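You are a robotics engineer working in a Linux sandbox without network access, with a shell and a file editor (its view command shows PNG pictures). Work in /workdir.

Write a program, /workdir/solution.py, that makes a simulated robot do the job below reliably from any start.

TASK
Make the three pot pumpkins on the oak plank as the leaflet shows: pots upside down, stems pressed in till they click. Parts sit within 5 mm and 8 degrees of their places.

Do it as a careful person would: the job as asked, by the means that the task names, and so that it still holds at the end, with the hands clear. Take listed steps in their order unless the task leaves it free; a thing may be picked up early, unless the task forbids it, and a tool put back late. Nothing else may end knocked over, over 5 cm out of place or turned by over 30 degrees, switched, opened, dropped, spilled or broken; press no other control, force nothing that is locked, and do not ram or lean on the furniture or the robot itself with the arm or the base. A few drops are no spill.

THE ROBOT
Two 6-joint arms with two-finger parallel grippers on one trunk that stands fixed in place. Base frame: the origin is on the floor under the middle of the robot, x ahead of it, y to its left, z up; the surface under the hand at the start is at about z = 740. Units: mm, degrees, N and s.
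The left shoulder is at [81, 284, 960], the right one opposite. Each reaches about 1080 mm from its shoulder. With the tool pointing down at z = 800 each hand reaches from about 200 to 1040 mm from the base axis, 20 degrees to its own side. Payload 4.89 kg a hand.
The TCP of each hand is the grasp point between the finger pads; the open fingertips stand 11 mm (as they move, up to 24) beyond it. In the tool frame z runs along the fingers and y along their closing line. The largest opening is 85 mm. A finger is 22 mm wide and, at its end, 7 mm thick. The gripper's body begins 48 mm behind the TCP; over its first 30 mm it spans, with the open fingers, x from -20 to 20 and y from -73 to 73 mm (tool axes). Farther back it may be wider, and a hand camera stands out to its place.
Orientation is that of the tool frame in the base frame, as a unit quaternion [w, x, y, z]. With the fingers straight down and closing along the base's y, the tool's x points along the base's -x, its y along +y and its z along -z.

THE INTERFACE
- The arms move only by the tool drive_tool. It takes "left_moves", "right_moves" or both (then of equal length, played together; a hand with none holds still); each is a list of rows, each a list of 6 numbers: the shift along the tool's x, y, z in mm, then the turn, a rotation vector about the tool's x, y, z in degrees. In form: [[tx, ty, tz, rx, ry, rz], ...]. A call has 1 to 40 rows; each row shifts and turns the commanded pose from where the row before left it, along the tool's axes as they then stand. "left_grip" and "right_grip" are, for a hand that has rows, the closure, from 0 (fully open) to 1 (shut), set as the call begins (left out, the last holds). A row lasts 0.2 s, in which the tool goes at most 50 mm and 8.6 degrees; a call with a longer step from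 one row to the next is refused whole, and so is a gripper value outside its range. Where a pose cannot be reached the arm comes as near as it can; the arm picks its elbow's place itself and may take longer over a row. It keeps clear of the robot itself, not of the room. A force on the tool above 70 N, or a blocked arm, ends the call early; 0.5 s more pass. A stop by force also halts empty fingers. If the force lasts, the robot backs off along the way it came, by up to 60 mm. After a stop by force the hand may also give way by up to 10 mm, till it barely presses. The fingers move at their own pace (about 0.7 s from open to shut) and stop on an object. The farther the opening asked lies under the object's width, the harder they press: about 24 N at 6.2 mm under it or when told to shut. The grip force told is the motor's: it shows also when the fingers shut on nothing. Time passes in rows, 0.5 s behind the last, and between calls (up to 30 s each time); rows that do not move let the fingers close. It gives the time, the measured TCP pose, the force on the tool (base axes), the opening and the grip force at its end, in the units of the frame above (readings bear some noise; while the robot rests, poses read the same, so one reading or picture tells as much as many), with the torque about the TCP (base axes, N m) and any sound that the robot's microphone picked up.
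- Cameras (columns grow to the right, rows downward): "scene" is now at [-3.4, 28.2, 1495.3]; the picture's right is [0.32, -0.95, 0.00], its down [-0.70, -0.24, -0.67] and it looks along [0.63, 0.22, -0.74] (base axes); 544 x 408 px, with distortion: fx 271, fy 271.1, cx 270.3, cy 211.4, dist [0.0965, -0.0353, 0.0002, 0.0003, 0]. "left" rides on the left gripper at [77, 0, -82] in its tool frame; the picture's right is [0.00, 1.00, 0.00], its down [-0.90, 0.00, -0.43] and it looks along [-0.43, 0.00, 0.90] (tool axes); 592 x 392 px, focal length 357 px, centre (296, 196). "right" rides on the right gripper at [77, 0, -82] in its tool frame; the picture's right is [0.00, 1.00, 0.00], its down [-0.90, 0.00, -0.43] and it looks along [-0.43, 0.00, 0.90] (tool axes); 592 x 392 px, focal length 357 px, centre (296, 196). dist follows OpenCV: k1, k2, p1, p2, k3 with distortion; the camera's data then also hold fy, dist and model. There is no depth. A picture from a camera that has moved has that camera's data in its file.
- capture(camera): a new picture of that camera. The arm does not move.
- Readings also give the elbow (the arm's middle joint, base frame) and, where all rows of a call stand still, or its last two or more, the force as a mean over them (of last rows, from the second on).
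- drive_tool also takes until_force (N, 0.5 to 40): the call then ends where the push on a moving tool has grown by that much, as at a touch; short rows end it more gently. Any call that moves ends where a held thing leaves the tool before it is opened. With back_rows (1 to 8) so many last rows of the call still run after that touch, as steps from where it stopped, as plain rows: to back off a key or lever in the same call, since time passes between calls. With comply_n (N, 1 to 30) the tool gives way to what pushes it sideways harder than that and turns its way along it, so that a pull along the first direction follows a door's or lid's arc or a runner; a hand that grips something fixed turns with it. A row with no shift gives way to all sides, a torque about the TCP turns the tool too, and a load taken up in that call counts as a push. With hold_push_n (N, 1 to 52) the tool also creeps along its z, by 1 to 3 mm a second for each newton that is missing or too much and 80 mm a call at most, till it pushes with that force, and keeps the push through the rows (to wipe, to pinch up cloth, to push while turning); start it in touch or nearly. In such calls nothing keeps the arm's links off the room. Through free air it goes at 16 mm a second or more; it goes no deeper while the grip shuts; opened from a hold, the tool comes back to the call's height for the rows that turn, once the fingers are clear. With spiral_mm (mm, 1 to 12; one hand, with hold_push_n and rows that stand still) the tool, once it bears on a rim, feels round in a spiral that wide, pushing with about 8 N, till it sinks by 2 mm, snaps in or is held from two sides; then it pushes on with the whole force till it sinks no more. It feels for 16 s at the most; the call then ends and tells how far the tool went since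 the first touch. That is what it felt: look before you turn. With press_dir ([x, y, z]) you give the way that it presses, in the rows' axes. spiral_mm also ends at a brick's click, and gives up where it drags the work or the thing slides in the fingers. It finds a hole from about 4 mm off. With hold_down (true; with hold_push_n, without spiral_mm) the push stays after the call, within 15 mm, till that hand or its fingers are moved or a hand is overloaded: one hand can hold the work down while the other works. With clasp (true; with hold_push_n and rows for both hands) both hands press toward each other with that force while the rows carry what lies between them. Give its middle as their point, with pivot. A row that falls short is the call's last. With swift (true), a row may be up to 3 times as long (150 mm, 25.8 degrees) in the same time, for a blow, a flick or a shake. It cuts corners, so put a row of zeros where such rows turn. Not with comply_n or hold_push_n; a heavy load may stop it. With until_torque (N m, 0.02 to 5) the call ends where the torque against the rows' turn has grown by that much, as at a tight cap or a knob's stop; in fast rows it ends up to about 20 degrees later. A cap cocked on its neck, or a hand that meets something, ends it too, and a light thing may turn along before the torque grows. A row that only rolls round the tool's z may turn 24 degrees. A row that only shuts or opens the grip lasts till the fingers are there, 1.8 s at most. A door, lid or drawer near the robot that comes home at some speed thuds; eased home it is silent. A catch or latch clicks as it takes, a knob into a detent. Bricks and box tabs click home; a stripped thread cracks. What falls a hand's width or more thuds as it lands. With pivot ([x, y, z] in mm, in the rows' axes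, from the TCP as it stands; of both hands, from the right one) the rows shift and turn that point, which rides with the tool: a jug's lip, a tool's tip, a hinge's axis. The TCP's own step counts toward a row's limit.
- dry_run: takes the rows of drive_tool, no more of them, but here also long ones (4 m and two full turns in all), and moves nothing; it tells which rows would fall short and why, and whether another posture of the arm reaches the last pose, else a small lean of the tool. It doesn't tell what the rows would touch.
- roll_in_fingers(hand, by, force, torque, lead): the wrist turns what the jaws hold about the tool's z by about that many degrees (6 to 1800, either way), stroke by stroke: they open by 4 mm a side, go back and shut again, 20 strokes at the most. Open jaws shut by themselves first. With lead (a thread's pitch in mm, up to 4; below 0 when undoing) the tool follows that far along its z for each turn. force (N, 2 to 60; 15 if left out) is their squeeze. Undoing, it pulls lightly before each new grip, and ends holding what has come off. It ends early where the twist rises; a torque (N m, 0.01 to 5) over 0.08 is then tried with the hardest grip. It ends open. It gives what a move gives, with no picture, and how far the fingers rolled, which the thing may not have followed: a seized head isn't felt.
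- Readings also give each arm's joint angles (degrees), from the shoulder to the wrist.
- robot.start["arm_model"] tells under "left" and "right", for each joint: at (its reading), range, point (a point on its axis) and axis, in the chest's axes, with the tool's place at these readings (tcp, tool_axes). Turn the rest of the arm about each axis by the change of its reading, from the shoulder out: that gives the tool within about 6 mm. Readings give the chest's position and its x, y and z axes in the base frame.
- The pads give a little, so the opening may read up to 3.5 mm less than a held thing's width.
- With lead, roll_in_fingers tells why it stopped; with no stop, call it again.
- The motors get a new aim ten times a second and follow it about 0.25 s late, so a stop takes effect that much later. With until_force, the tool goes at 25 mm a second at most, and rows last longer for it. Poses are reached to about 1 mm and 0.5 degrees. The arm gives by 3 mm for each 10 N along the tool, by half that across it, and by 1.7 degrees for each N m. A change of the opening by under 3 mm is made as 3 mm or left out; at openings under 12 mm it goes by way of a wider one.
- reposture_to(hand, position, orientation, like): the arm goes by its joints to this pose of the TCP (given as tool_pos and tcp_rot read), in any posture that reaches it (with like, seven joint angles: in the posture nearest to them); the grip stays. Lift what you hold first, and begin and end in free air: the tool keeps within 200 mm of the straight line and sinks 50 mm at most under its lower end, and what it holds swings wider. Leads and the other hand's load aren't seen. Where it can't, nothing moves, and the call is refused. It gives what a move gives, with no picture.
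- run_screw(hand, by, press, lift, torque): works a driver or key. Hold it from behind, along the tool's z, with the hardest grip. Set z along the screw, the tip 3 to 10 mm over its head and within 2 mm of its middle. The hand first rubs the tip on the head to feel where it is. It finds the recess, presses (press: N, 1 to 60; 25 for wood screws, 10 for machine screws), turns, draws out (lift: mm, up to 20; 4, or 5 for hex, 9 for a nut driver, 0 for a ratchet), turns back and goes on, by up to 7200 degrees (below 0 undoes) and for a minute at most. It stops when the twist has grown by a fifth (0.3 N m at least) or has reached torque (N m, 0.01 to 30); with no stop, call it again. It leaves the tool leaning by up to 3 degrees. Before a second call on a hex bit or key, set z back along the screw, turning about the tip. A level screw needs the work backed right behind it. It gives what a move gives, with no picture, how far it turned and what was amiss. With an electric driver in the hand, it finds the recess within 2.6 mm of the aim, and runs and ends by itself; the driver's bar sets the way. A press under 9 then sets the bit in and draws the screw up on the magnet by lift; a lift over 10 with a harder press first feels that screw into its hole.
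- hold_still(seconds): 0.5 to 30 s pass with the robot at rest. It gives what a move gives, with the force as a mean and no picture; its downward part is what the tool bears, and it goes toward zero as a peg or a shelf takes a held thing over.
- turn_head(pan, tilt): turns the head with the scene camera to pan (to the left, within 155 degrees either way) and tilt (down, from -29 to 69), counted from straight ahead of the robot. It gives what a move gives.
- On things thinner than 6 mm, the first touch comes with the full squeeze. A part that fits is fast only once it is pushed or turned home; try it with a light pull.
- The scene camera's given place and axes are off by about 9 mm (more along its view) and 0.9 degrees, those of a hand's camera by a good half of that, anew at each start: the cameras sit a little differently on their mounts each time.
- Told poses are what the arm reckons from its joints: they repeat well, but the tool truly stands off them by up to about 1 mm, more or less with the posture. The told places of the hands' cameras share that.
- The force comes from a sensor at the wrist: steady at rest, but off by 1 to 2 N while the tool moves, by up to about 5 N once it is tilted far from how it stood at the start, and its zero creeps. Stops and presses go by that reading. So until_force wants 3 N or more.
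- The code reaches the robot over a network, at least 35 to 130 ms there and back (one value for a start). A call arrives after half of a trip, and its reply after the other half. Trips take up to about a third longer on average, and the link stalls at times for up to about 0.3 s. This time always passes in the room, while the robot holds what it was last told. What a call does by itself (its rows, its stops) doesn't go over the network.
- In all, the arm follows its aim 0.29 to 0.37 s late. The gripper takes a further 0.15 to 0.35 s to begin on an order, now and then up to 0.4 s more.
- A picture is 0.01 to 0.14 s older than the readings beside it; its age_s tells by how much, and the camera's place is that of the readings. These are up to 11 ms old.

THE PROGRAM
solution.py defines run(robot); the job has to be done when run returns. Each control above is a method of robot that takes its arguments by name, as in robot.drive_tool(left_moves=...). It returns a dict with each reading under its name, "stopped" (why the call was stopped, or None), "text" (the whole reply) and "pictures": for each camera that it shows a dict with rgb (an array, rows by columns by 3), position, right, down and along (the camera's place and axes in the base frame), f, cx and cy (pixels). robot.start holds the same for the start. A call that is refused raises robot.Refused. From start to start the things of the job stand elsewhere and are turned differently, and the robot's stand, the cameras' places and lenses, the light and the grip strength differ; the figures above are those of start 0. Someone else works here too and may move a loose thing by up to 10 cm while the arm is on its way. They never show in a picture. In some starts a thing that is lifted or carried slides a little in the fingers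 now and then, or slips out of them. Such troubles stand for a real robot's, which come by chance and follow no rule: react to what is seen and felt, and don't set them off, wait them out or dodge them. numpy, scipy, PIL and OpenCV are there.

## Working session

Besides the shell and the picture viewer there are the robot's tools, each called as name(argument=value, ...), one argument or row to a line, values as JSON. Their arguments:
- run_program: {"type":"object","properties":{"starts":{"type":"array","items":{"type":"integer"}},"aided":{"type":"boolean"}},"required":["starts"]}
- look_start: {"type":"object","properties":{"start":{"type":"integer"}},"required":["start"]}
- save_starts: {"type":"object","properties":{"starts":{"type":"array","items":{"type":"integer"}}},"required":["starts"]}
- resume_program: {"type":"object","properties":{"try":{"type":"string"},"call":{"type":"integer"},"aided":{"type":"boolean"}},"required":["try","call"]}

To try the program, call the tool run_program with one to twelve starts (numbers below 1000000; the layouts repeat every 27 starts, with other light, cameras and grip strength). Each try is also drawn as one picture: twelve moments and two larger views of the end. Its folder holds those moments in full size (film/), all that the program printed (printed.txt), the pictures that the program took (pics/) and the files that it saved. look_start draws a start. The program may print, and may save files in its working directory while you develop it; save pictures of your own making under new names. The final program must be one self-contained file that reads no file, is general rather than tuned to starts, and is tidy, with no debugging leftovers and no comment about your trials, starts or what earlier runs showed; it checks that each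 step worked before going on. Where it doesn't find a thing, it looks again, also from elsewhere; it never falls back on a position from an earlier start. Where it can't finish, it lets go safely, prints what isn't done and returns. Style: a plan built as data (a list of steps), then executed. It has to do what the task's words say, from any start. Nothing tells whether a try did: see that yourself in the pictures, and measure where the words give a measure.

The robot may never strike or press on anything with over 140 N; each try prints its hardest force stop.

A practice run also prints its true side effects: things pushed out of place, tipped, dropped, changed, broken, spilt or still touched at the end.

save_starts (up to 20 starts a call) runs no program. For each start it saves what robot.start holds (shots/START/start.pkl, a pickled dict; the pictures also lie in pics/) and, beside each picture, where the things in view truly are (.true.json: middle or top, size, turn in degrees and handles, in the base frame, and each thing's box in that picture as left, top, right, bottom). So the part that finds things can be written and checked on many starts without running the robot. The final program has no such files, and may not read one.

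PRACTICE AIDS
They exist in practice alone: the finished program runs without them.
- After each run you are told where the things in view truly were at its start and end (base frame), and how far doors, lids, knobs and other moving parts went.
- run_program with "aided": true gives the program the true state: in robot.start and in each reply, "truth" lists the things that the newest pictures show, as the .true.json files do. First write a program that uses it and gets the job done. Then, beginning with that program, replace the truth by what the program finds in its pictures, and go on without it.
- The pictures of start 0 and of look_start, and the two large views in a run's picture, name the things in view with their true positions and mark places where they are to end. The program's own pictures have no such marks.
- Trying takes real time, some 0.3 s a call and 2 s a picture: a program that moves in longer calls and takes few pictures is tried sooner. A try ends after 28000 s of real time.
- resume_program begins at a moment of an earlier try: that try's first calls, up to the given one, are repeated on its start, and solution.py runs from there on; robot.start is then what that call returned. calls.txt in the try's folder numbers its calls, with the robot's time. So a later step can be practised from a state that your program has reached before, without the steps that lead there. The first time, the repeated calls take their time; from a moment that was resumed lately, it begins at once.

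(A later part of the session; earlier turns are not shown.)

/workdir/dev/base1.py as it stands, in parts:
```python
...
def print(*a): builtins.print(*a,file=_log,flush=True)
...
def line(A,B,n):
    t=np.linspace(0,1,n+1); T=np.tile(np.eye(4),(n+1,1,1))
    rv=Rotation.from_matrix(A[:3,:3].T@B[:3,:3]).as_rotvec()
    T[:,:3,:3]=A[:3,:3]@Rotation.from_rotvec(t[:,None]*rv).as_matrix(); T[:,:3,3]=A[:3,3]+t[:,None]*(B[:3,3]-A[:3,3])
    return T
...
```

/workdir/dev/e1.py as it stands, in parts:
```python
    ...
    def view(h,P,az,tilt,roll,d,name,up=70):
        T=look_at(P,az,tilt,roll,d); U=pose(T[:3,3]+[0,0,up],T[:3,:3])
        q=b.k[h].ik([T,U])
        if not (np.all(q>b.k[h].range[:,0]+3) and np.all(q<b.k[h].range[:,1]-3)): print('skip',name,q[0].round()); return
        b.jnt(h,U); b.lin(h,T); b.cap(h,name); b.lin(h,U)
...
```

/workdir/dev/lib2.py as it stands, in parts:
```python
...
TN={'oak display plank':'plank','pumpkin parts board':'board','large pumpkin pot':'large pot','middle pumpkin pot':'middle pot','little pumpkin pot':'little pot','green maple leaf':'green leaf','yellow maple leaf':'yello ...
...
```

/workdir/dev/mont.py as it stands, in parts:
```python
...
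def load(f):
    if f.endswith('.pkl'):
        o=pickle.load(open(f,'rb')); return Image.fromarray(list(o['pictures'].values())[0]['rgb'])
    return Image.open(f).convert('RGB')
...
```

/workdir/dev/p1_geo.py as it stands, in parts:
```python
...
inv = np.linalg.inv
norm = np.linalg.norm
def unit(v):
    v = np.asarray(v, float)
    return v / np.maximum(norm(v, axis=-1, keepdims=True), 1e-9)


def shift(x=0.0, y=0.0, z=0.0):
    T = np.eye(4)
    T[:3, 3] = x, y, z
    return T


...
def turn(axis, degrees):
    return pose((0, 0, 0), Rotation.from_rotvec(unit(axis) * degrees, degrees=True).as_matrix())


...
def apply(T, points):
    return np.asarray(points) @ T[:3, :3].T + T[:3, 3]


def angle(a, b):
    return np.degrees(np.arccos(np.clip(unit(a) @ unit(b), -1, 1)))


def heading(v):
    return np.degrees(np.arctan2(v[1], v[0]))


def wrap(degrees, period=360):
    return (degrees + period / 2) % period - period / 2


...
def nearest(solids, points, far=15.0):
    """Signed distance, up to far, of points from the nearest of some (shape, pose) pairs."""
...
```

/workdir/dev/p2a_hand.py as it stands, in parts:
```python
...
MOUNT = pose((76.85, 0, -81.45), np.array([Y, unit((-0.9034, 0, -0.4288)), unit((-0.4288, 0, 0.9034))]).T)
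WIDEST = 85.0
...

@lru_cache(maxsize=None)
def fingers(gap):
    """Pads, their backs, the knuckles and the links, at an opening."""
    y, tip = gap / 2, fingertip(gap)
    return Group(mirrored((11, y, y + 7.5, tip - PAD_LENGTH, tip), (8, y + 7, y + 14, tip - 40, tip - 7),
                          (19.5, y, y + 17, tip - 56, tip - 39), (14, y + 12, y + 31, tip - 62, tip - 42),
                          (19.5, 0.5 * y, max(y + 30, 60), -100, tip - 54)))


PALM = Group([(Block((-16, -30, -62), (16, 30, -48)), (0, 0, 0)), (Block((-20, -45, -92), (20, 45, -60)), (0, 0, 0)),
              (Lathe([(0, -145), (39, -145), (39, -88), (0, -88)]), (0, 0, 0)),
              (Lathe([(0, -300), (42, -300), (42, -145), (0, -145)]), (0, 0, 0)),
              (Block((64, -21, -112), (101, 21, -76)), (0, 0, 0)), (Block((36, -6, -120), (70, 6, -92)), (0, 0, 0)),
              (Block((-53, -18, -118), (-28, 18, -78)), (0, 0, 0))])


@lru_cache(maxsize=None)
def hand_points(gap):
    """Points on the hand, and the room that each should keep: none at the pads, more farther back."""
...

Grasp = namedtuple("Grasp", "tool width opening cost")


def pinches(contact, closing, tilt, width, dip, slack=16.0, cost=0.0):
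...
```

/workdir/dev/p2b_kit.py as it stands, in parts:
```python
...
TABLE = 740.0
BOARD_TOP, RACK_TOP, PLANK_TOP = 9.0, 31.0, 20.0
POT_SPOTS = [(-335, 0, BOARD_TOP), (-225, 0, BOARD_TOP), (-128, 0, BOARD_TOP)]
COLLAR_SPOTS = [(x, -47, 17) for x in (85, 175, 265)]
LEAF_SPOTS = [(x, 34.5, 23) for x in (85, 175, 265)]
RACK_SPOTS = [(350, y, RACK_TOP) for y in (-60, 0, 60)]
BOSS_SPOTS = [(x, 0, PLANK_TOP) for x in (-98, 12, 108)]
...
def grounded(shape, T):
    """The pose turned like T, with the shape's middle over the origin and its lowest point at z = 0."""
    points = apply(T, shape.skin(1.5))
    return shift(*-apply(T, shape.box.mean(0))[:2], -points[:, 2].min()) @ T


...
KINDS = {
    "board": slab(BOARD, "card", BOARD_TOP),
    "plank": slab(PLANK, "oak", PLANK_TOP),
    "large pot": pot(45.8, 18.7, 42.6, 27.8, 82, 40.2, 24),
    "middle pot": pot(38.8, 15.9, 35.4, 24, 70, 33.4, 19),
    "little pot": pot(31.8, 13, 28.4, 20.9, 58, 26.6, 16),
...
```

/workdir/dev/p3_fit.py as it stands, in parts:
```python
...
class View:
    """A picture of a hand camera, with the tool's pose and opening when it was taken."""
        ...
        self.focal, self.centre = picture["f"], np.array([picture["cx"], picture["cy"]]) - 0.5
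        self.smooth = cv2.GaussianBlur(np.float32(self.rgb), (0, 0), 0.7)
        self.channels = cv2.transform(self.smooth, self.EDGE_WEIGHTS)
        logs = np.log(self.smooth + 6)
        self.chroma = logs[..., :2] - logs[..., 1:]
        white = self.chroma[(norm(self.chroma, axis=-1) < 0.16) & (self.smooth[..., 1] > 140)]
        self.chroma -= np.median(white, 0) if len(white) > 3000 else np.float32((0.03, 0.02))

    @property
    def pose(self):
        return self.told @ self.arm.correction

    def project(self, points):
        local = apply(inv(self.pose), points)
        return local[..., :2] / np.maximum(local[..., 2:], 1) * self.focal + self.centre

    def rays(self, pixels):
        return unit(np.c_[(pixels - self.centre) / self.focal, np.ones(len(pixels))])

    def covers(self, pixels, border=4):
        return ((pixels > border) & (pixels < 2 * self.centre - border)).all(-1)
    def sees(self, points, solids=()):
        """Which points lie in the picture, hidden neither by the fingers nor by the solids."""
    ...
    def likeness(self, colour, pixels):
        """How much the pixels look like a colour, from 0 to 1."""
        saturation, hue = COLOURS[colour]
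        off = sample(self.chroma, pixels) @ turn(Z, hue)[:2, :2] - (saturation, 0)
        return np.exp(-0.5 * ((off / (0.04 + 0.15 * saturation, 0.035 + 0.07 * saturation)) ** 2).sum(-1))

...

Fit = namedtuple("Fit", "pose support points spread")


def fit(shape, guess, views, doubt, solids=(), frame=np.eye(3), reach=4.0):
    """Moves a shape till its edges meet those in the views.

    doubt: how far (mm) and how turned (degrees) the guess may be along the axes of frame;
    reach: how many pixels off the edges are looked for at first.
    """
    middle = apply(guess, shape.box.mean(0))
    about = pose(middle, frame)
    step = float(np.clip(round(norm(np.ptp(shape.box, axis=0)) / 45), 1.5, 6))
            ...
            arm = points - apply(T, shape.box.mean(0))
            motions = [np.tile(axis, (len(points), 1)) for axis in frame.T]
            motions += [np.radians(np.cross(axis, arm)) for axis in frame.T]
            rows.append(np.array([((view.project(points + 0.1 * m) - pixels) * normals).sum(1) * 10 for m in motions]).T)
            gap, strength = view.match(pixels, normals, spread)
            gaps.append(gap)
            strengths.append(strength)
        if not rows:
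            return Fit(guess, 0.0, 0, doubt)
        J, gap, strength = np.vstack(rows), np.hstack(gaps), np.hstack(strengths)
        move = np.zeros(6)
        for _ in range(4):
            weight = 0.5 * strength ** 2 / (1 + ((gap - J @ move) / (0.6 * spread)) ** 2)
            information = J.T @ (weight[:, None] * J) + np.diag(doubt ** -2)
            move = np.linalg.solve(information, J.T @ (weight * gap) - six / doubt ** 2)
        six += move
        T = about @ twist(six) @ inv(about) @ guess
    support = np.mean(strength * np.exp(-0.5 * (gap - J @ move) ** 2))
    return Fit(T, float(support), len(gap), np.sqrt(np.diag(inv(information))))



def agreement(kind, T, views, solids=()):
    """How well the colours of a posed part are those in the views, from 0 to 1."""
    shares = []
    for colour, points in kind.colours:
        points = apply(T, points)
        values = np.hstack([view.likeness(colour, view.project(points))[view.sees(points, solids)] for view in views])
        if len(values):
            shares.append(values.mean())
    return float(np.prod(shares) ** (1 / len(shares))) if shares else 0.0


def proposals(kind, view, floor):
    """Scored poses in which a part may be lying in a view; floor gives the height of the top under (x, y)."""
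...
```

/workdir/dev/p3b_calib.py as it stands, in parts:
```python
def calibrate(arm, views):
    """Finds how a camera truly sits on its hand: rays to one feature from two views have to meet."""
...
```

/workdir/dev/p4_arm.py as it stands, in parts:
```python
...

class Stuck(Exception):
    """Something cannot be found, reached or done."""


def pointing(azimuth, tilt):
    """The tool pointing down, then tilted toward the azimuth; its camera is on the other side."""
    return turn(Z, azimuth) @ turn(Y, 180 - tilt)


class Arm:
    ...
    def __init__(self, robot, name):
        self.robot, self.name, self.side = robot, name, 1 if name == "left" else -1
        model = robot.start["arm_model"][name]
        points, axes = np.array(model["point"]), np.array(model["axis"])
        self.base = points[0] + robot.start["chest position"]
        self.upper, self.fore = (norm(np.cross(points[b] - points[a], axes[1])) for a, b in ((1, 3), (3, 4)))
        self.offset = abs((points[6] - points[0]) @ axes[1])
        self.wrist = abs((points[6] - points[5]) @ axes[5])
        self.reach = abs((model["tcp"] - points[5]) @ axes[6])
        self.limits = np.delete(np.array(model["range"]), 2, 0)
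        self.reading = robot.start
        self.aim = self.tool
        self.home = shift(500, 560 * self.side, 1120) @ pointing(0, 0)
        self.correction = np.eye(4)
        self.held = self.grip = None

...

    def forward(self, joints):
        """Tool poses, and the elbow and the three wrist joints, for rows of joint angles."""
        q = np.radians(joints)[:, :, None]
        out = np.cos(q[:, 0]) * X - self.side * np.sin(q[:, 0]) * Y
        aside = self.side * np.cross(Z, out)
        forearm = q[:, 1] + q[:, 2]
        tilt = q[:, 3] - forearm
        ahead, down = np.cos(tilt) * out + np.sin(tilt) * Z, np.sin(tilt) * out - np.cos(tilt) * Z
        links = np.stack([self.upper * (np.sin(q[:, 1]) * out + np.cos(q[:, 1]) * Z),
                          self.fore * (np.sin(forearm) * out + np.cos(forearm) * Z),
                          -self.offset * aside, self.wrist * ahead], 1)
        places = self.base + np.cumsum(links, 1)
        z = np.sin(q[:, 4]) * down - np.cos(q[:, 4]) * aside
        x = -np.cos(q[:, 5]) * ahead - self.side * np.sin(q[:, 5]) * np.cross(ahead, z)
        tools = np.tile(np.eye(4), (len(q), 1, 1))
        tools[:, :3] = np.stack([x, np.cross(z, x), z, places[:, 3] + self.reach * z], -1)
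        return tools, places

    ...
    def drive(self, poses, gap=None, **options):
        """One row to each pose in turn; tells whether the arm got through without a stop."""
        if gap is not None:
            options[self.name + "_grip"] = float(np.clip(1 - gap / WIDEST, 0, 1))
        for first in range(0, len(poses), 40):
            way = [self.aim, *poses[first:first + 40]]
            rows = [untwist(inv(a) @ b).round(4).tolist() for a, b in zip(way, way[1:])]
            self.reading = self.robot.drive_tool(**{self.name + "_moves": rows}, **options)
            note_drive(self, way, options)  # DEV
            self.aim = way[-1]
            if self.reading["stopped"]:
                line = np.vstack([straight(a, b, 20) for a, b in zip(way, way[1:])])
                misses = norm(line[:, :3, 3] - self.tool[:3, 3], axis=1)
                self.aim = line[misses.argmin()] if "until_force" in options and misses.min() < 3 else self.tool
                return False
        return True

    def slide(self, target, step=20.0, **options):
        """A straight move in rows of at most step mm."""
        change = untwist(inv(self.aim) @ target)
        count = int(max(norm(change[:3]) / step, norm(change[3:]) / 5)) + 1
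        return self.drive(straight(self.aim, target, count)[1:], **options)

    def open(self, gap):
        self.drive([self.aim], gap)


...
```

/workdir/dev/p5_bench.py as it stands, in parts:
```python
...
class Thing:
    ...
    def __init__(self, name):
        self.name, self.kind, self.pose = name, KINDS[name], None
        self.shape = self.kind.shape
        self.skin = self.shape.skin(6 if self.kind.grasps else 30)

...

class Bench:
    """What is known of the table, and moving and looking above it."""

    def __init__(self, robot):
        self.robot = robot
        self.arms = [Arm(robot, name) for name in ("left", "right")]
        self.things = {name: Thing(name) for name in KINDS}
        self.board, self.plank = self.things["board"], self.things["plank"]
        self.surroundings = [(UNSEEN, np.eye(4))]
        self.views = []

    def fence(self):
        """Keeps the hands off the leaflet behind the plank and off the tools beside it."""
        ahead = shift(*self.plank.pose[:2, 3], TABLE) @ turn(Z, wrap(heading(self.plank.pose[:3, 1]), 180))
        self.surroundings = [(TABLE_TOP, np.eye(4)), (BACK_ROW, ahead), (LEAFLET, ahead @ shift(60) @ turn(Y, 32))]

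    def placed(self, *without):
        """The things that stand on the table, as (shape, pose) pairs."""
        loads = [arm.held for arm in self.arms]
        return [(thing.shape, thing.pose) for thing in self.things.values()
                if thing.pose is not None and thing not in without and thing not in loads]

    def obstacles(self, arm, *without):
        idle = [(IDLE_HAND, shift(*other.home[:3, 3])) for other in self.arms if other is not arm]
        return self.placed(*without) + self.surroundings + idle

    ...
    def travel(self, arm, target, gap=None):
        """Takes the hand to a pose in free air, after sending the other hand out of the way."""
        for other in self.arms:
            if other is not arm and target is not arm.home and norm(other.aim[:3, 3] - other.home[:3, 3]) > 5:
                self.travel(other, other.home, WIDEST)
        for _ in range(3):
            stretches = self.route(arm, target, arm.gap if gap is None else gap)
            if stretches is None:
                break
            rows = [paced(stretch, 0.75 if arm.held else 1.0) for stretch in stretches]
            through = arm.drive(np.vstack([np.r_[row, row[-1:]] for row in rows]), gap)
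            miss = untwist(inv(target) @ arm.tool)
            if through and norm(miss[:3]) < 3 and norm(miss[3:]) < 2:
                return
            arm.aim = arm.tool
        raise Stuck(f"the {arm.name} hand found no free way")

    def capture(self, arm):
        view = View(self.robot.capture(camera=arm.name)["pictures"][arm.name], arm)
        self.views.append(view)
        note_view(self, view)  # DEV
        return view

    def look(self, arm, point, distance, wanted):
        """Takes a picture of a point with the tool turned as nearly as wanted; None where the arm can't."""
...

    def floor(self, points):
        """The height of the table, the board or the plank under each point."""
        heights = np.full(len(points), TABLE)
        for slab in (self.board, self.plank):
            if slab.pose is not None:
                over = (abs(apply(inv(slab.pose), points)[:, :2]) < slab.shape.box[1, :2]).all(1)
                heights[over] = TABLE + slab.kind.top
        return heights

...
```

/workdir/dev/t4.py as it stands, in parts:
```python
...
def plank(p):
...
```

```bash
cd /workdir && python3 - <<'E'
p='dev/p5_bench.py'; s=open(p).read()
i=s.index('    def floor(self, points):')
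s=s[:i]+'''    def inspect(self, point, distance, sides=(-60, 60)):
        """Views of a point from several sides, by the hand that is best placed for it."""
        for arm in sorted(self.arms, key=lambda arm: norm((point - arm.base)[:2]) + 150 * arm.at_home):
            views = [self.look(arm, point, distance, pointing(side, 5)) for side in sides]
            if all(views):
                return views
        return []

    def floor(self, points):
        """The height of the table, the board or the plank under each point."""
        heights = np.full(len(points), TABLE)
        for slab in (self.board, self.plank):
            if slab.pose is not None:
                over = (abs(apply(inv(slab.pose), points)[:, :2]) < slab.shape.box[1, :2]).all(1)
                heights[over] = TABLE + slab.kind.top
        return heights

    def judge(self, thing, guess, views, doubt, frame, reach):
        """Fits a thing near a guess; the merit tells how well edges and colours bear the pose out."""
        solids = self.placed(thing) + [(arm.held.shape, arm.tool @ arm.grip) for arm in self.arms
                                       if arm.held not in (None, thing)]
        result = fit(thing.shape, guess, views, doubt, solids, frame, reach)
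        return result._replace(merit=result.merit * agreement(thing.kind, result.pose, views, solids) ** 0.5)

    def settle(self, thing, guess, views, play, spin=None):
        """Fits a thing that stands or lies, near a guess that may be off by play mm and by spin degrees."""
        if not thing.kind.grasps:
            doubt = (play, play, 0.7, 0.1, 0.1, play / 4)
        elif is_level(guess, 0.5):
            doubt = (play, play, play / 2, 0.1, 0.1, spin or 3 * play)
        else:
            doubt = (play, play, play, 3 * play, 3 * play, spin or 3 * play)
        return self.judge(thing, guess, views, doubt, guess[:3, :3], 1.5 + play)

    def recognise(self, thing, guess, views, play):
        """The best fit near a guess, trying look-alike poses; a part stands level unless it clearly leans."""
        kind = thing.kind
        spin = 40 if kind.grasps and len(kind.lookalikes) > 1 else None
        guesses = [guess @ move for move in kind.lookalikes]
        if not is_level(guess, 15):
            return best(self.settle(thing, T, views, play, spin) for T in guesses)
        level = best(self.settle(thing, levelled(T, kind), views, play, spin) for T in guesses)
        if not kind.grasps:
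            return level
        leaning = self.judge(thing, guess, views, (play, play, play, 6, 6, 3 * play), guess[:3, :3], 1.5 + play)
        return leaning if leaning.merit > 1.12 * level.merit else level

    def search(self, thing, views):
        """The fit of a thing, anywhere in the views, that they bear out best."""
        floor = self.floor if thing.kind.grasps else lambda points: TABLE
        found = sorted(itertools.chain(*(proposals(thing.kind, view, floor) for view in views)), key=lambda f: -f[0])
        others, tried, fits = self.placed(thing), [], []
        for _, guess in found:
            ends = apply(guess, thing.shape.box * (Z if thing.kind.grasps else X))
            if any(norm(ends - old, axis=1).max() < 9 for old in tried):
                continue
            if np.mean(nearest(others, apply(guess, thing.skin)) < -3) > 0.2:
                continue
            if any(shape is thing.shape and norm(T[:3, 3] - guess[:3, 3]) < 30 for shape, T in others):
                continue
            tried.append(ends)
            fits.append(self.settle(thing, guess, views, 4))
            note("    try", round(_, 2), apply(guess, thing.shape.box.mean(0)), round(fits[-1].merit, 2), fits[-1].points)  # DEV
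            if len(tried) == 8:
                break
        return self.recognise(thing, best(fits).pose, views, 4) if fits else Fit(None, 0.0, 0)

    def measure(self, thing, guess):
        """Looks closely at where a thing is thought to be, and takes down its pose if it is there."""
        size = norm(np.ptp(thing.shape.box, axis=0))
        all_round = thing.kind.stands is RACK_SPOTS and thing.kind.period and is_level(guess, 15)
        views = self.inspect(apply(guess, thing.shape.box.mean(0)), min(150 + 0.6 * size, 430),
                             (-135, -45, 45, 135) if all_round else (-60, 60))
        result = self.recognise(thing, guess, views, 3)
        note_fit("measure", thing, result)  # DEV
        if result.merit < SURE:
            result = self.search(thing, views)
            note_fit("search near", thing, result)  # DEV
        thing.pose = result.pose if result.merit > SURE else None
        return thing.pose is not None

    def find(self, thing):
        """Measures a thing where it was last seen; if it is gone, searches the table from there outward."""
        last = self.board.middle if thing.pose is None else thing.middle
        if thing.pose is not None and self.measure(thing, thing.pose):
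            return
        spots = [self.board.spot((x, y, 0))[:3, 3] for x in (-330, -110, 110, 330, 520) for y in (-40, 170)]
        for spot in [last * (1, 1, 0) + TABLE * Z] + sorted(spots, key=lambda spot: norm(spot - last)):
            result = self.search(thing, self.inspect(spot, 350))
            note_fit("search", thing, result)  # DEV
            if result.merit > 0.75 * SURE and self.measure(thing, result.pose):
                return
        raise Stuck(f"the {thing.name} was not found")

    def survey(self):
        """Finds the board and the plank, calibrates both cameras on the way and finds the parts."""
        left, right = self.arms
        for x in (710, 850, 580):
            views = [self.look(arm, np.array([x, y, TABLE]), 530, pointing(0, 0)) for arm, y in ((right, 70), (left, 280))]
            fits = [self.search(slab, list(filter(None, views))) for slab in (self.board, self.plank)]
            note_fit("first", self.board, fits[0]); note_fit("first", self.plank, fits[1])  # DEV
            if min(result.merit for result in fits) > 0.5 * SURE:
                break
        else:
            raise Stuck("the board and the plank were not found")
        self.board.pose, self.plank.pose = (result.pose for result in fits)
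        self.fence()
        across = shift(*self.board.pose[:2, 3], TABLE) @ turn(Z, wrap(heading(self.board.pose[:3, 1]), 180) - 90)
        views = []
        for arm in self.arms:
            own = []
            for extra in (0, 30, -30):
                own += filter(None, (self.look(arm, apply(across, (x, y, 10)), distance, pointing(azimuth + extra, tilt))
                                     for x, y, distance, azimuth, tilt in SURVEY[arm.name]))
                if calibrate(arm, own):
                    break
            views += own
        self.take_stock(views)

    def take_stock(self, views):
        """Fits the slabs, then the parts that belong on the board's spots, then searches for the others."""
        for slab in (self.board, self.plank):
            slab.pose = self.recognise(slab, self.settle(slab, slab.pose, views, 10).pose, views, 4).pose
        self.fence()
        stock = {self.things[name]: shift(*spot) @ KINDS[name].rests[0] for name, spot in STOCK.items()}
        self.board.pose = max((self.board.pose @ turn(Z, flip) for flip in (0, 180)),
                              key=lambda T: sum(agreement(thing.kind, T @ at, views) for thing, at in stock.items()))
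        for thing, at in stock.items():
            thing.pose = self.board.pose @ at
        result = self.settle(self.board, self.board.pose, views, 3)
        self.board.pose = result.pose
        note_fit("stock", self.board, result); note_fit("stock", self.plank, self.settle(self.plank, self.plank.pose, views, 1))  # DEV
        for thing in self.things.values():
            if thing.kind.grasps:
                result = self.settle(thing, thing.pose, views, 2) if thing in stock else self.search(thing, views[-8:])
                thing.pose = result.pose if result.merit > SURE else None
                note_fit("stock", thing, result)  # DEV
        for thing in self.things.values():
            if thing.pose is None:
                self.find(thing)
'''
s=s.replace('''            if other is not arm and target is not arm.home and norm(other.aim[:3, 3] - other.home[:3, 3]) > 5:
                self.travel(other, other.home, WIDEST)''','''            if other is not arm and target is not arm.home and not other.at_home:
                self.travel(other, other.home, None if other.held else WIDEST)''')
s=s.replace('''        view = View(self.robot.capture(camera=arm.name)["pictures"][arm.name], arm)
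        self.views.append(view)
''','''        view = View(self.robot.capture(camera=arm.name)["pictures"][arm.name], arm)
''').replace('''        self.views = []
''','')
s=s.replace('''

class Bench:''','''SURE = 0.31

# Views that cover the kit and suit a calibration: x and y along the board, distance, the tool's azimuth and tilt.
SURVEY = {"left": [(-230, 20, 330, 0, -25), (-120, 50, 280, 60, 10), (0, 110, 280, 0, 15), (30, 110, 280, -75, 10),
                   (60, 120, 270, 165, -20), (170, 50, 280, 75, 5), (260, 0, 320, -30, -25), (170, 20, 250, -120, 0)],
          "right": [(220, 0, 320, 0, -25), (180, 60, 280, 80, 15), (290, 70, 280, 0, 15), (400, -30, 320, 10, -25),
                    (390, 70, 270, 160, -20), (350, 0, 270, -80, 10), (360, -50, 270, 100, 10), (240, -70, 250, -130, 0)]}


def best(fits):
    return max(fits, key=lambda result: result.merit)


def is_level(T, degrees):
    return abs(T[2, 2]) > np.cos(np.radians(degrees))


def levelled(T, kind):
    """The pose with its z set plumb by a turn about the part's middle."""
    plumb, middle = np.sign(T[2, 2]) * Z, apply(T, kind.shape.box.mean(0))
    return shift(*middle) @ turn(np.cross(T[:3, 2], plumb), angle(T[:3, 2], plumb)) @ shift(*-middle) @ T


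class Bench:''')
open(p,'w').write(s)

p='dev/p3_fit.py'; s=open(p).read()
s=s.replace('Fit = namedtuple("Fit", "pose support points spread")','Fit = namedtuple("Fit", "pose merit points")')
s=s.replace('return Fit(guess, 0.0, 0, doubt)','return Fit(guess, 0.0, 0)')
s=s.replace('''    support = np.mean(strength * np.exp(-0.5 * (gap - J @ move) ** 2))
    return Fit(T, float(support), len(gap), np.sqrt(np.diag(inv(information))))

''','''    return Fit(T, float(np.mean(strength * np.exp(-0.5 * (gap - J @ move) ** 2))), len(gap))
''')
s=s.replace('def fit(shape, guess, views, doubt, solids=(), frame=np.eye(3), reach=4.0):','def fit(shape, guess, views, doubt, solids, frame, reach):')
s=s.replace('''        values = np.hstack([view.likeness(colour, view.project(points))[view.sees(points, solids)] for view in views])
        if len(values):
            shares.append(values.mean())''','''        values = [view.likeness(colour, view.project(points))[view.sees(points, solids)] for view in views]
        if sum(map(len, values)):
            shares.append(np.hstack(values).mean())''')
open(p,'w').write(s)

p='dev/p2b_kit.py'; s=open(p).read()
s+='''STOCK = dict(zip(list(KINDS)[2:], POT_SPOTS + COLLAR_SPOTS + LEAF_SPOTS))
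'''
open(p,'w').write(s)

p='dev/p4_arm.py'; s=open(p).read()
s=s.replace('''    def forward(self, joints):''','''    @property
    def at_home(self):
        return norm(self.aim[:3, 3] - self.home[:3, 3]) < 5

    def forward(self, joints):''')
s=s.replace('''class Stuck(Exception):
    """Something cannot be found, reached or done."""
''','''class Stuck(Exception):
    """Something cannot be found, reached or done."""


class Mishap(Exception):
    """Something went otherwise than planned; a fresh look and a new plan may mend it."""
''')
s=s.replace('self.held = self.grip = None','self.held = self.grip = self.grasp = None')
s=s.replace('''                self.aim = line[misses.argmin()] if "until_force" in options and misses.min() < 3 else self.tool
                return False
        return True
''','''                self.aim = line[misses.argmin()] if "until_force" in options and misses.min() < 3 else self.tool
            if self.held and self.gap < 0.5 * self.grasp.width:
                thing, self.held = self.held, None
                thing.pose = None
                thing.last = self.tool[:3, 3]
                raise Mishap(f"the {thing.name} slipped out of the fingers")
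            if self.reading["stopped"]:
                return False
        return True
''')
open(p,'w').write(s)
p='dev/p5_bench.py'; s=open(p).read()
s=s.replace('''        self.name, self.kind, self.pose = name, KINDS[name], None
''','''        self.name, self.kind, self.pose, self.last = name, KINDS[name], None, None
''')
s=s.replace('''        last = self.board.middle if thing.pose is None else thing.middle
        if thing.pose is not None and self.measure(thing, thing.pose):
            return
''','''        if thing.pose is not None and self.measure(thing, thing.pose):
            return
        last = self.board.middle if thing.last is None else thing.last
''')
s=s.replace('''        views = self.inspect(apply(guess, thing.shape.box.mean(0)), min(150 + 0.6 * size, 430),
                             (-135, -45, 45, 135) if all_round else (-60, 60))
''','''        thing.last = apply(guess, thing.shape.box.mean(0))
        views = self.inspect(thing.last, min(150 + 0.6 * size, 430), (-135, -45, 45, 135) if all_round else (-60, 60))
''')
open(p,'w').write(s)
E
cat > dev/p6_plan.py <<'E'


# ------------------------------------------------------------- the planner

STAND_OFF, HOVER = 55.0, 30.0

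# pick and place are poses of the tool; target is the part's pose at place; last tells that it is the goal.
Leg = namedtuple("Leg", "arm grasp pick place target last")


def resting_places(bench, thing):
    """Free poses on the board in which a part can wait for another grasp."""
    kind, board = thing.kind, bench.board
    poses = [board.spot(spot) @ turn(Z, spin) for spot in kind.stands for spin in range(0, kind.period or 1, 15)]
    on_side = kind.rests[-1]
    if not is_level(on_side, 15):
        up = thing.pose[2, :3]
        on_side = grounded(thing.shape, on_side @ turn(Z, heading(on_side[2]) - heading(up)))
        poses += [board.spot((x, y, BOARD_TOP)) @ turn(Z, azimuth) @ on_side
                  for x in range(-315, 0, 50) for y in (-20, 20) for azimuth in range(0, 360, 20)]
    others = bench.placed(thing, board)
    return [T for T in poses if nearest(others, apply(T, thing.skin), 30.0).min() > (8 if is_level(T, 15) else 25)]


class Planner:
    """Finds the cheapest chain of picks and places that takes a part to one of some goals.

    A node is a station (a pose of the part), an arm, a grasp and a turn of the part that makes no difference.
    Nodes are priced by reach, tilt and view at once, by the room around the hand only when a chain uses them.
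    """
    LEG_COST = 4.0

    def __init__(self, bench, thing, goals):
        self.bench, self.thing = bench, thing
        self.holder = next((arm for arm in bench.arms if arm.held is thing), None)
        self.grasps = list(thing.kind.grasps)
        if self.holder:
            self.grasps.append(self.holder.grasp._replace(tool=inv(self.holder.grip)))
        rests = resting_places(bench, thing)
        self.stations = np.array([thing.pose, *rests, *(T for T, _ in goals)])
        self.endings = np.r_[np.full(1 + len(rests), np.inf), [cost for _, cost in goals]]
        if not goals:
            self.endings[1:] = 0
        seen_turn = np.array([is_level(T, 15) or not thing.kind.period or not goals for T in self.stations])
        self.may_finish = np.where(seen_turn, 0, np.inf)
        self.spins = np.array([turn(Z, spin) for spin in range(0, 360, thing.kind.period or 15)])
        self.tools = self.stations[:, None, None] @ (self.spins @ np.array([g.tool for g in self.grasps])[:, None])
        self.costs = np.stack([self.price(arm) for arm in bench.arms], 1)
        for arm, tool in thing.failed:
            alike = abs(self.tools[0] - tool)[..., :3, :].max(-2) < (0.2, 0.2, 0.2, 8)
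            self.costs[0, bench.arms.index(arm)] += 3 * alike.all(-1)
        self.checked = set()
        if self.holder:
            node = 0, bench.arms.index(self.holder), len(self.grasps) - 1, 0
            self.costs[0], self.costs[node] = np.inf, 0
            self.checked.add(node)

    def price(self, arm):
        tools = self.tools.reshape(-1, 4, 4)
        tilt = np.degrees(np.arccos(np.clip(-tools[:, 2, 2], -1, 1)))
        sight = np.degrees(np.arcsin(tools[:, 2, :3] @ unit(MOUNT[:3, 3])))
        costs = (tilt / 50) ** 2 + np.maximum(1 - sight / 35, 0) ** 2
        usable = np.flatnonzero((tilt < 78) & ((tools[:, 2] @ PALM_CORNERS.T).min(1) > TABLE + 4))
        strain = np.full(len(tools), np.inf)
        tools = tools[usable]
        strain[usable] = np.max([arm.strain(T) for T in (tools, tools @ shift(z=-STAND_OFF), shift(z=HOVER) @ tools)], 0)
        return (costs + strain).reshape(self.tools.shape[:3])

    def room(self, node):
        """The least room of the hand while it comes to a grasp, shuts and lifts."""
        station, side, grasp, spin = node
        arm, tool, grasp = self.bench.arms[side], self.tools[station, grasp, spin], self.grasps[grasp]
        others = self.bench.obstacles(arm, self.thing)
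        every = others + [(self.thing.shape, self.stations[station])]
        backed = np.array([tool @ shift(z=-back) for back in (0, 12, 28, STAND_OFF)])
        lifted = np.array([shift(z=rise) @ tool for rise in (0, 12, HOVER)])
        least = np.inf
        for tools, gap, solids in ((lifted[:1], grasp.width, others), (backed, grasp.opening, every),
                                   (lifted[1:], grasp.width, others), (backed[-1:], WIDEST, every)):
            if least > -1:
                least = min(least, arm.room(tools, gap, solids).min())
        return least

    def cheapest(self, costs):
        """The cheapest chain of up to three legs, as (station, arm, grasp) at each pick and place."""
        extra = self.LEG_COST + np.array([grasp.cost for grasp in self.grasps])
        stations = np.arange(len(costs))

        def leg_from(totals):
            picks = totals[:, None, None] + costs
            places = (picks.min(0) + extra + costs).reshape(len(costs), -1)
            sides, grasps = np.unravel_index(places.argmin(1), costs.shape[1:])
            return places.min(1), np.c_[picks.argmin(0)[sides, grasps], stations, sides, grasps]

        totals, legs, winner = np.where(stations == 0, 0, np.inf), [], (np.inf, None)
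        while len(legs) < 3 and totals.min() + self.LEG_COST < winner[0]:
            ends, last = leg_from(totals + self.may_finish)
            chain = [last[(ends + self.endings).argmin()]]
            for earlier in legs[::-1]:
                chain.insert(0, earlier[chain[0][0]])
            winner = min(winner, ((ends + self.endings).min(), chain), key=lambda pair: pair[0])
            totals, earlier = leg_from(totals)
            totals[0] = np.inf
            totals[np.isfinite(self.endings)] = np.inf
            legs.append(earlier)
        return winner[1]

    def legs(self):
        costs = self.costs.min(-1)
        while chain := self.cheapest(costs):
            nodes = [(station, side, grasp, self.costs[station, side, grasp].argmin())
                     for pick, place, side, grasp in chain for station in (pick, place)]
            fresh = [node for node in nodes if node not in self.checked]
            if not fresh:
                note("plan", self.thing.name, len(self.checked), [(n[0], "LR"[n[1]], n[2], round(float(self.costs[n]), 1), round(float(self.room(n)), 1), round(angle(self.tools[n[0], n[2], n[3]][:3, 2], -Z))) for n in np.array(nodes).tolist() for n in [tuple(n)]])  # DEV
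                return [self.leg(pick, place) for pick, place in zip(nodes[::2], nodes[1::2])]
            for node in fresh:
                self.checked.add(node)
                room = self.room(node)
                needed = -0.7 if self.holder and node[2] == len(self.grasps) - 1 else 0.5
                self.costs[node] += np.inf if room < needed else 0.5 * max(4 - room, 0)
                costs[node[:3]] = self.costs[node[:3]].min()
        raise Stuck(f"no grasp takes the {self.thing.name} to its place")

    def leg(self, pick, place):
        first, second = (self.tools[station, grasp, spin] for station, _, grasp, spin in (pick, place))
        return Leg(self.bench.arms[pick[1]], self.grasps[pick[2]], first, second, second @ inv(first) @ self.stations[0]
                   if pick[0] == 0 else second @ inv(first) @ self.stations[pick[0]], np.isfinite(self.endings[place[0]]))
E
python3 - <<'E'
p='/workdir/dev/p6_plan.py'; s=open(p).read()
s=s.replace('''        return Leg(self.bench.arms[pick[1]], self.grasps[pick[2]], first, second, second @ inv(first) @ self.stations[0]
                   if pick[0] == 0 else second @ inv(first) @ self.stations[pick[0]], np.isfinite(self.endings[place[0]]))
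''','''        target = second @ inv(first) @ self.stations[pick[0]]
        return Leg(self.bench.arms[pick[1]], self.grasps[pick[2]], first, second, target, self.endings[place[0]] < np.inf)
''')
open(p,'w').write(s)
p='/workdir/dev/p2a_hand.py'; s=open(p).read()
s=s.replace('''

@lru_cache(maxsize=None)
def hand_points''','''PALM_CORNERS = np.array([(x, y, z, 1) for x, wide, z in ((101, 21, -76), (-53, 18, -78), (20, 45, -60), (-20, 45, -60))
                         for y in (-wide, wide)])


@lru_cache(maxsize=None)
def hand_points''')
open(p,'w').write(s)
p='/workdir/dev/p5_bench.py'; s=open(p).read()
s=s.replace('''        self.shape = self.kind.shape
''','''        self.shape, self.failed = self.kind.shape, []
''')
open(p,'w').write(s)
E
cat > dev/t11.py <<'E'
exec(open('dev/lib2.py').read())
import sys,json
def note(*a): print('   ',*a)
POTS=['large pot','middle pot','little pot']
def ideal(n):
    class R: start=pickle.load(open(f'shots/{n}/start.pkl','rb'))
    tr={TN[t['name']]:t for t in json.load(open(f'shots/{n}/pics/000_scene.true.json'))['things'] if t['name'] in TN}
    b=Bench(R)
    for k in ('board','plank'): b.things[k].pose=shift(*tr[k]['centre'][:2],TABLE)@turn(Z,tr[k]['yaw'])
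    for k,spot in STOCK.items(): b.things[k].pose=b.board.spot(spot)@KINDS[k].rests[0]
    for k in ('birch stem','cork stem','knob stem'):
        if k not in tr: print('no',k); continue
        t=tr[k]; th=b.things[k]
        bx=None
        T=turn(Z,np.random.default_rng(n+len(k)).uniform(0,360))@turn(Y,t['tilt'])
        th.pose=shift(*(t['centre']-apply(T,th.shape.box.mean(0))))@T
    b.fence(); return b
if __name__=='__main__':
  for n in map(int,sys.argv[1:]):
    b=ideal(n); print('layout',n,b.plank.pose[:2,3],heading(b.plank.pose[:3,0]))
    names=list(KINDS)[2:]; tops=[b.plank.spot(s) for s in BOSS_SPOTS]
    for i,k in enumerate(names):
        th=b.things[k]; G=tops[i%3]
        if th.pose is None: continue
        if 'leaf' in k: G=G@turn(Z,180+(-30,20,-15)[i%3])
        goals=[(shift(z=r)@G,c) for r,c in (((0,0),(2,.8),(4,1.6)) if 3<=i<9 else ((0,0),))]
        t=time.time()
        try: L=Planner(b,th,goals).legs()
        except Stuck as e: print('   STUCK',e)
        print(f'        {time.time()-t:.1f}s')
        th.pose=G; tops[i%3]=tops[i%3]@shift(z=th.kind.top)
E
OMP_NUM_THREADS=1 timeout 500 python3 dev/t11.py 0
```

```text
layout 0 [848. 180.] -89.99999999999999
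    plan large pot 558 [(0, 'L', 0, 0.1, 7.2, 12), (16, 'L', 0, 1.6, 7.2, 63), (16, 'L', 44, 0.5, 5.7, 35), (11, 'L', 44, 0.5, 5.7, 35), (11, 'L', 32, 1.2, 5.0, 55), (22, 'L', 32, 2.2, 5.0, 50)]
        1.5s
    plan middle pot 540 [(0, 'L', 1, 0.1, 7.1, 13), (9, 'L', 1, 1.6, 6.4, 63), (9, 'L', 26, 2.5, 2.4, 66), (115, 'L', 26, 1.3, 9.0, 40)]
        1.4s
    plan little pot 269 [(0, 'L', 0, 0.1, 6.5, 11), (190, 'L', 0, 1.9, 6.5, 69), (190, 'L', 26, 1.6, 6.4, 63), (253, 'L', 26, 1.3, 8.0, 40)]
        1.0s
    plan first collar 2476 [(0, 'L', 26, 0.0, 5.7, 10), (15, 'L', 26, 0.8, 2.4, 10)]
        10.9s
    plan second collar 852 [(0, 'L', 24, 0.2, 3.7, 10), (25, 'L', 24, 0.9, 2.3, 10)]
        5.3s
    plan third collar 204 [(0, 'L', 30, 0.2, 3.7, 0), (37, 'L', 30, 0.0, 5.3, 0)]
        1.4s
    plan green leaf 2 [(0, 'L', 67, 0.0, 8.3, 0), (97, 'L', 67, 0.0, 4.3, 0)]
        0.1s
    plan yellow leaf 2 [(0, 'L', 66, 0.0, 8.3, 0), (121, 'L', 66, 0.0, 4.2, 0)]
        0.1s
    plan red leaf 2 [(0, 'L', 66, 0.0, 8.3, 0), (145, 'L', 66, 0.0, 4.4, 0)]
        0.2s
    plan birch stem 4335 [(0, 'L', 1536, 1.8, 0.5, 7), (73, 'L', 1536, 0.0, 5.0, 0), (73, 'L', 45, 0.6, 4.0, 30), (6, 'L', 45, 1.4, 7.9, 60), (6, 'L', 0, 0.0, 7.8, 0), (325, 'L', 0, 0.0, 7.8, 0)]
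        129.1s
    plan cork stem 5204 [(0, 'R', 59, 0.9, 2.1, 0), (236, 'R', 59, 1.0, 2.2, 0), (236, 'L', 45, 1.8, 1.6, 30), (256, 'L', 45, 1.4, 5.5, 60)]
        15.4s
    plan knob stem 60 [(0, 'R', 41, 1.3, 1.7, 18), (256, 'R', 41, 1.4, 7.8, 60)]
        0.9s
```

```bash
cd /workdir && python3 - <<'E'
p='/workdir/dev/p2a_hand.py'; s=open(p).read()
i=s.index('PALM_CORNERS'); j=s.index('\n\n@lru_cache(maxsize=None)\ndef hand_points')
s=s[:i]+s[j:]
s=s.replace('''

Grasp = namedtuple''','''

@lru_cache(maxsize=None)
def hand_corners(width, opening):
    """The few points of the hand that are the first to touch something in a grasp."""
    def fronts(members, count):
        return [(x, y, shape.box[1, 2]) for shape, _ in members
                for x in np.linspace(*shape.box[:, 0], count) for y in shape.box[:, 1]]

    return np.array(fronts(fingers(width).members[:2], 3) + fronts(fingers(opening).members[:2], 3)
                    + fronts(fingers(opening).members[2:8] + PALM.members[4::2], 2))


Grasp = namedtuple''')
s=s.replace('(0, 0, 0))])\n\n\n\n','(0, 0, 0))])\n\n\n')
open(p,'w').write(s)
p='/workdir/dev/p6_plan.py'; s=open(p).read()
i=s.index('    def price(self, arm):'); j=s.index('    def room(self, node):')
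s=s[:i]+'''    def price(self):
        """What each node costs by reach, tilt and view, and the room at the corners of its hand."""
        tilt = np.degrees(np.arccos(np.clip(-self.tools[..., 2, 2], -1, 1)))
        sight = np.degrees(np.arcsin(self.tools[..., 2, :3] @ unit(MOUNT[:3, 3])))
        upright = (tilt < 78) & (sight > -25)
        tools = self.tools[upright]
        strain, rooms = np.full((len(self.bench.arms), *tilt.shape), np.inf), np.zeros(tilt.shape)
        for arm, own in zip(self.bench.arms, strain):
            own[upright] = np.max([arm.strain(T) for T in (tools, tools @ shift(z=-STAND_OFF), shift(z=HOVER) @ tools)], 0)
        corners = np.array([hand_corners(round(grasp.width), round(grasp.opening)) for grasp in self.grasps])
        solids = self.bench.placed(self.thing) + self.bench.surroundings
        for station, usable in enumerate(np.isfinite(strain.min(0))):
            tools, points = self.tools[station][usable], corners[usable.nonzero()[0]]
            points = points @ tools[:, :3, :3].transpose(0, 2, 1) + tools[:, None, :3, 3]
            rooms[station][usable] = nearest(solids, points, ROOMY).min(1)
        return np.moveaxis(strain + (tilt / 50) ** 2 + np.maximum(1 - sight / 35, 0) ** 2, 0, 1), rooms

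    def crowding(self, room, grasp):
        """The cost of little room; a grasp that the hand has already may do with less."""
        needed = np.where(self.holder is not None and grasp == len(self.grasps) - 1, -0.7, 0.5)
        return np.where(room < needed, np.inf, 0.5 * np.maximum(ROOMY - room, 0))

'''+s[j:]
s=s.replace('''        self.costs = np.stack([self.price(arm) for arm in bench.arms], 1)
        for arm, tool in thing.failed:
            alike = abs(self.tools[0] - tool)[..., :3, :].max(-2) < (0.2, 0.2, 0.2, 8)
            self.costs[0, bench.arms.index(arm)] += 3 * alike.all(-1)
''','''        self.prices, rooms = self.price()
        for tool in thing.failed:
            self.prices[0] += 3 * (abs(self.tools[0] - tool).max(-2) < (0.2, 0.2, 0.2, 8)).all(-1)
        self.costs = self.prices + self.crowding(rooms, np.arange(len(self.grasps))[:, None])[:, None]
''')
s=s.replace('''                room = self.room(node)
                needed = -0.7 if self.holder and node[2] == len(self.grasps) - 1 else 0.5
                self.costs[node] += np.inf if room < needed else 0.5 * max(4 - room, 0)
''','''                self.costs[node] = self.prices[node] + self.crowding(self.room(node), node[2])
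''')
s=s.replace('STAND_OFF, HOVER = 55.0, 30.0','STAND_OFF, HOVER, ROOMY = 55.0, 30.0, 4.0')
s=s.replace('np.where(self.holder is not None and grasp == len(self.grasps) - 1, -0.7, 0.5)','np.where(grasp == len(self.thing.kind.grasps), -0.7, 0.5)')
s=s.replace("    Nodes are priced by reach, tilt and view at once, by the room around the hand only when a chain uses them.","    All nodes are priced roughly at once; the room around the whole hand is checked when a chain uses them.")
s=s.replace("> (8 if is_level(T, 15) else 25)]","> (8 if is_level(T, 15) else 18)]")
s=s.replace("for x in range(-315, 0, 50) for y in (-20, 20)","for x in range(-330, 10, 48) for y in (-20, 20)")
open(p,'w').write(s)
E
OMP_NUM_THREADS=1 timeout 500 python3 dev/t11.py 0
```

```text
layout 0 [848. 180.] -89.99999999999999
    plan large pot 455 [(0, 'L', 0, 0.1, 7.2, 12), (38, 'L', 0, 1.6, 7.2, 63), (38, 'L', 44, 0.5, 5.7, 35), (7, 'L', 44, 0.5, 5.7, 35), (7, 'L', 20, 2.3, 5.3, 75), (41, 'L', 20, 0.6, 5.4, 30)]
        2.1s
    plan middle pot 371 [(0, 'L', 1, 0.1, 7.1, 13), (9, 'L', 1, 1.7, 7.1, 65), (9, 'L', 26, 2.5, 2.4, 66), (144, 'L', 26, 1.3, 9.0, 40)]
        2.4s
    plan little pot 120 [(0, 'L', 0, 0.1, 6.5, 11), (226, 'L', 0, 1.9, 6.5, 69), (226, 'L', 26, 1.6, 6.4, 63), (283, 'L', 26, 1.3, 8.0, 40)]
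        2.1s
    plan first collar 226 [(0, 'L', 26, 0.0, 5.7, 10), (15, 'L', 26, 0.8, 2.4, 10)]
        2.7s
    plan second collar 46 [(0, 'L', 24, 0.2, 3.7, 10), (25, 'L', 24, 0.9, 2.3, 10)]
        1.7s
    plan third collar 2 [(0, 'L', 30, 0.2, 3.7, 0), (37, 'L', 30, 0.0, 5.3, 0)]
        1.8s
    plan green leaf 2 [(0, 'L', 67, 0.0, 8.3, 0), (97, 'L', 67, 0.0, 4.3, 0)]
        0.9s
    plan yellow leaf 2 [(0, 'L', 66, 0.0, 8.3, 0), (121, 'L', 66, 0.0, 4.2, 0)]
        0.8s
    plan red leaf 2 [(0, 'L', 66, 0.0, 8.3, 0), (145, 'L', 66, 0.0, 4.4, 0)]
        0.9s
    plan birch stem 28 [(0, 'L', 1536, 1.8, 0.5, 7), (73, 'L', 1536, 0.0, 5.0, 0), (73, 'L', 45, 0.6, 4.0, 30), (6, 'L', 45, 1.4, 7.9, 60), (6, 'L', 0, 0.0, 7.8, 0), (361, 'L', 0, 0.0, 7.8, 0)]
        4.5s
    plan cork stem 88 [(0, 'R', 59, 0.9, 2.1, 0), (272, 'R', 59, 0.9, 2.2, 0), (272, 'L', 45, 1.8, 1.6, 30), (292, 'L', 45, 1.4, 5.5, 60)]
        4.0s
    plan knob stem 3 [(0, 'R', 41, 1.3, 1.7, 18), (292, 'R', 41, 1.4, 7.8, 60)]
        3.5s
```

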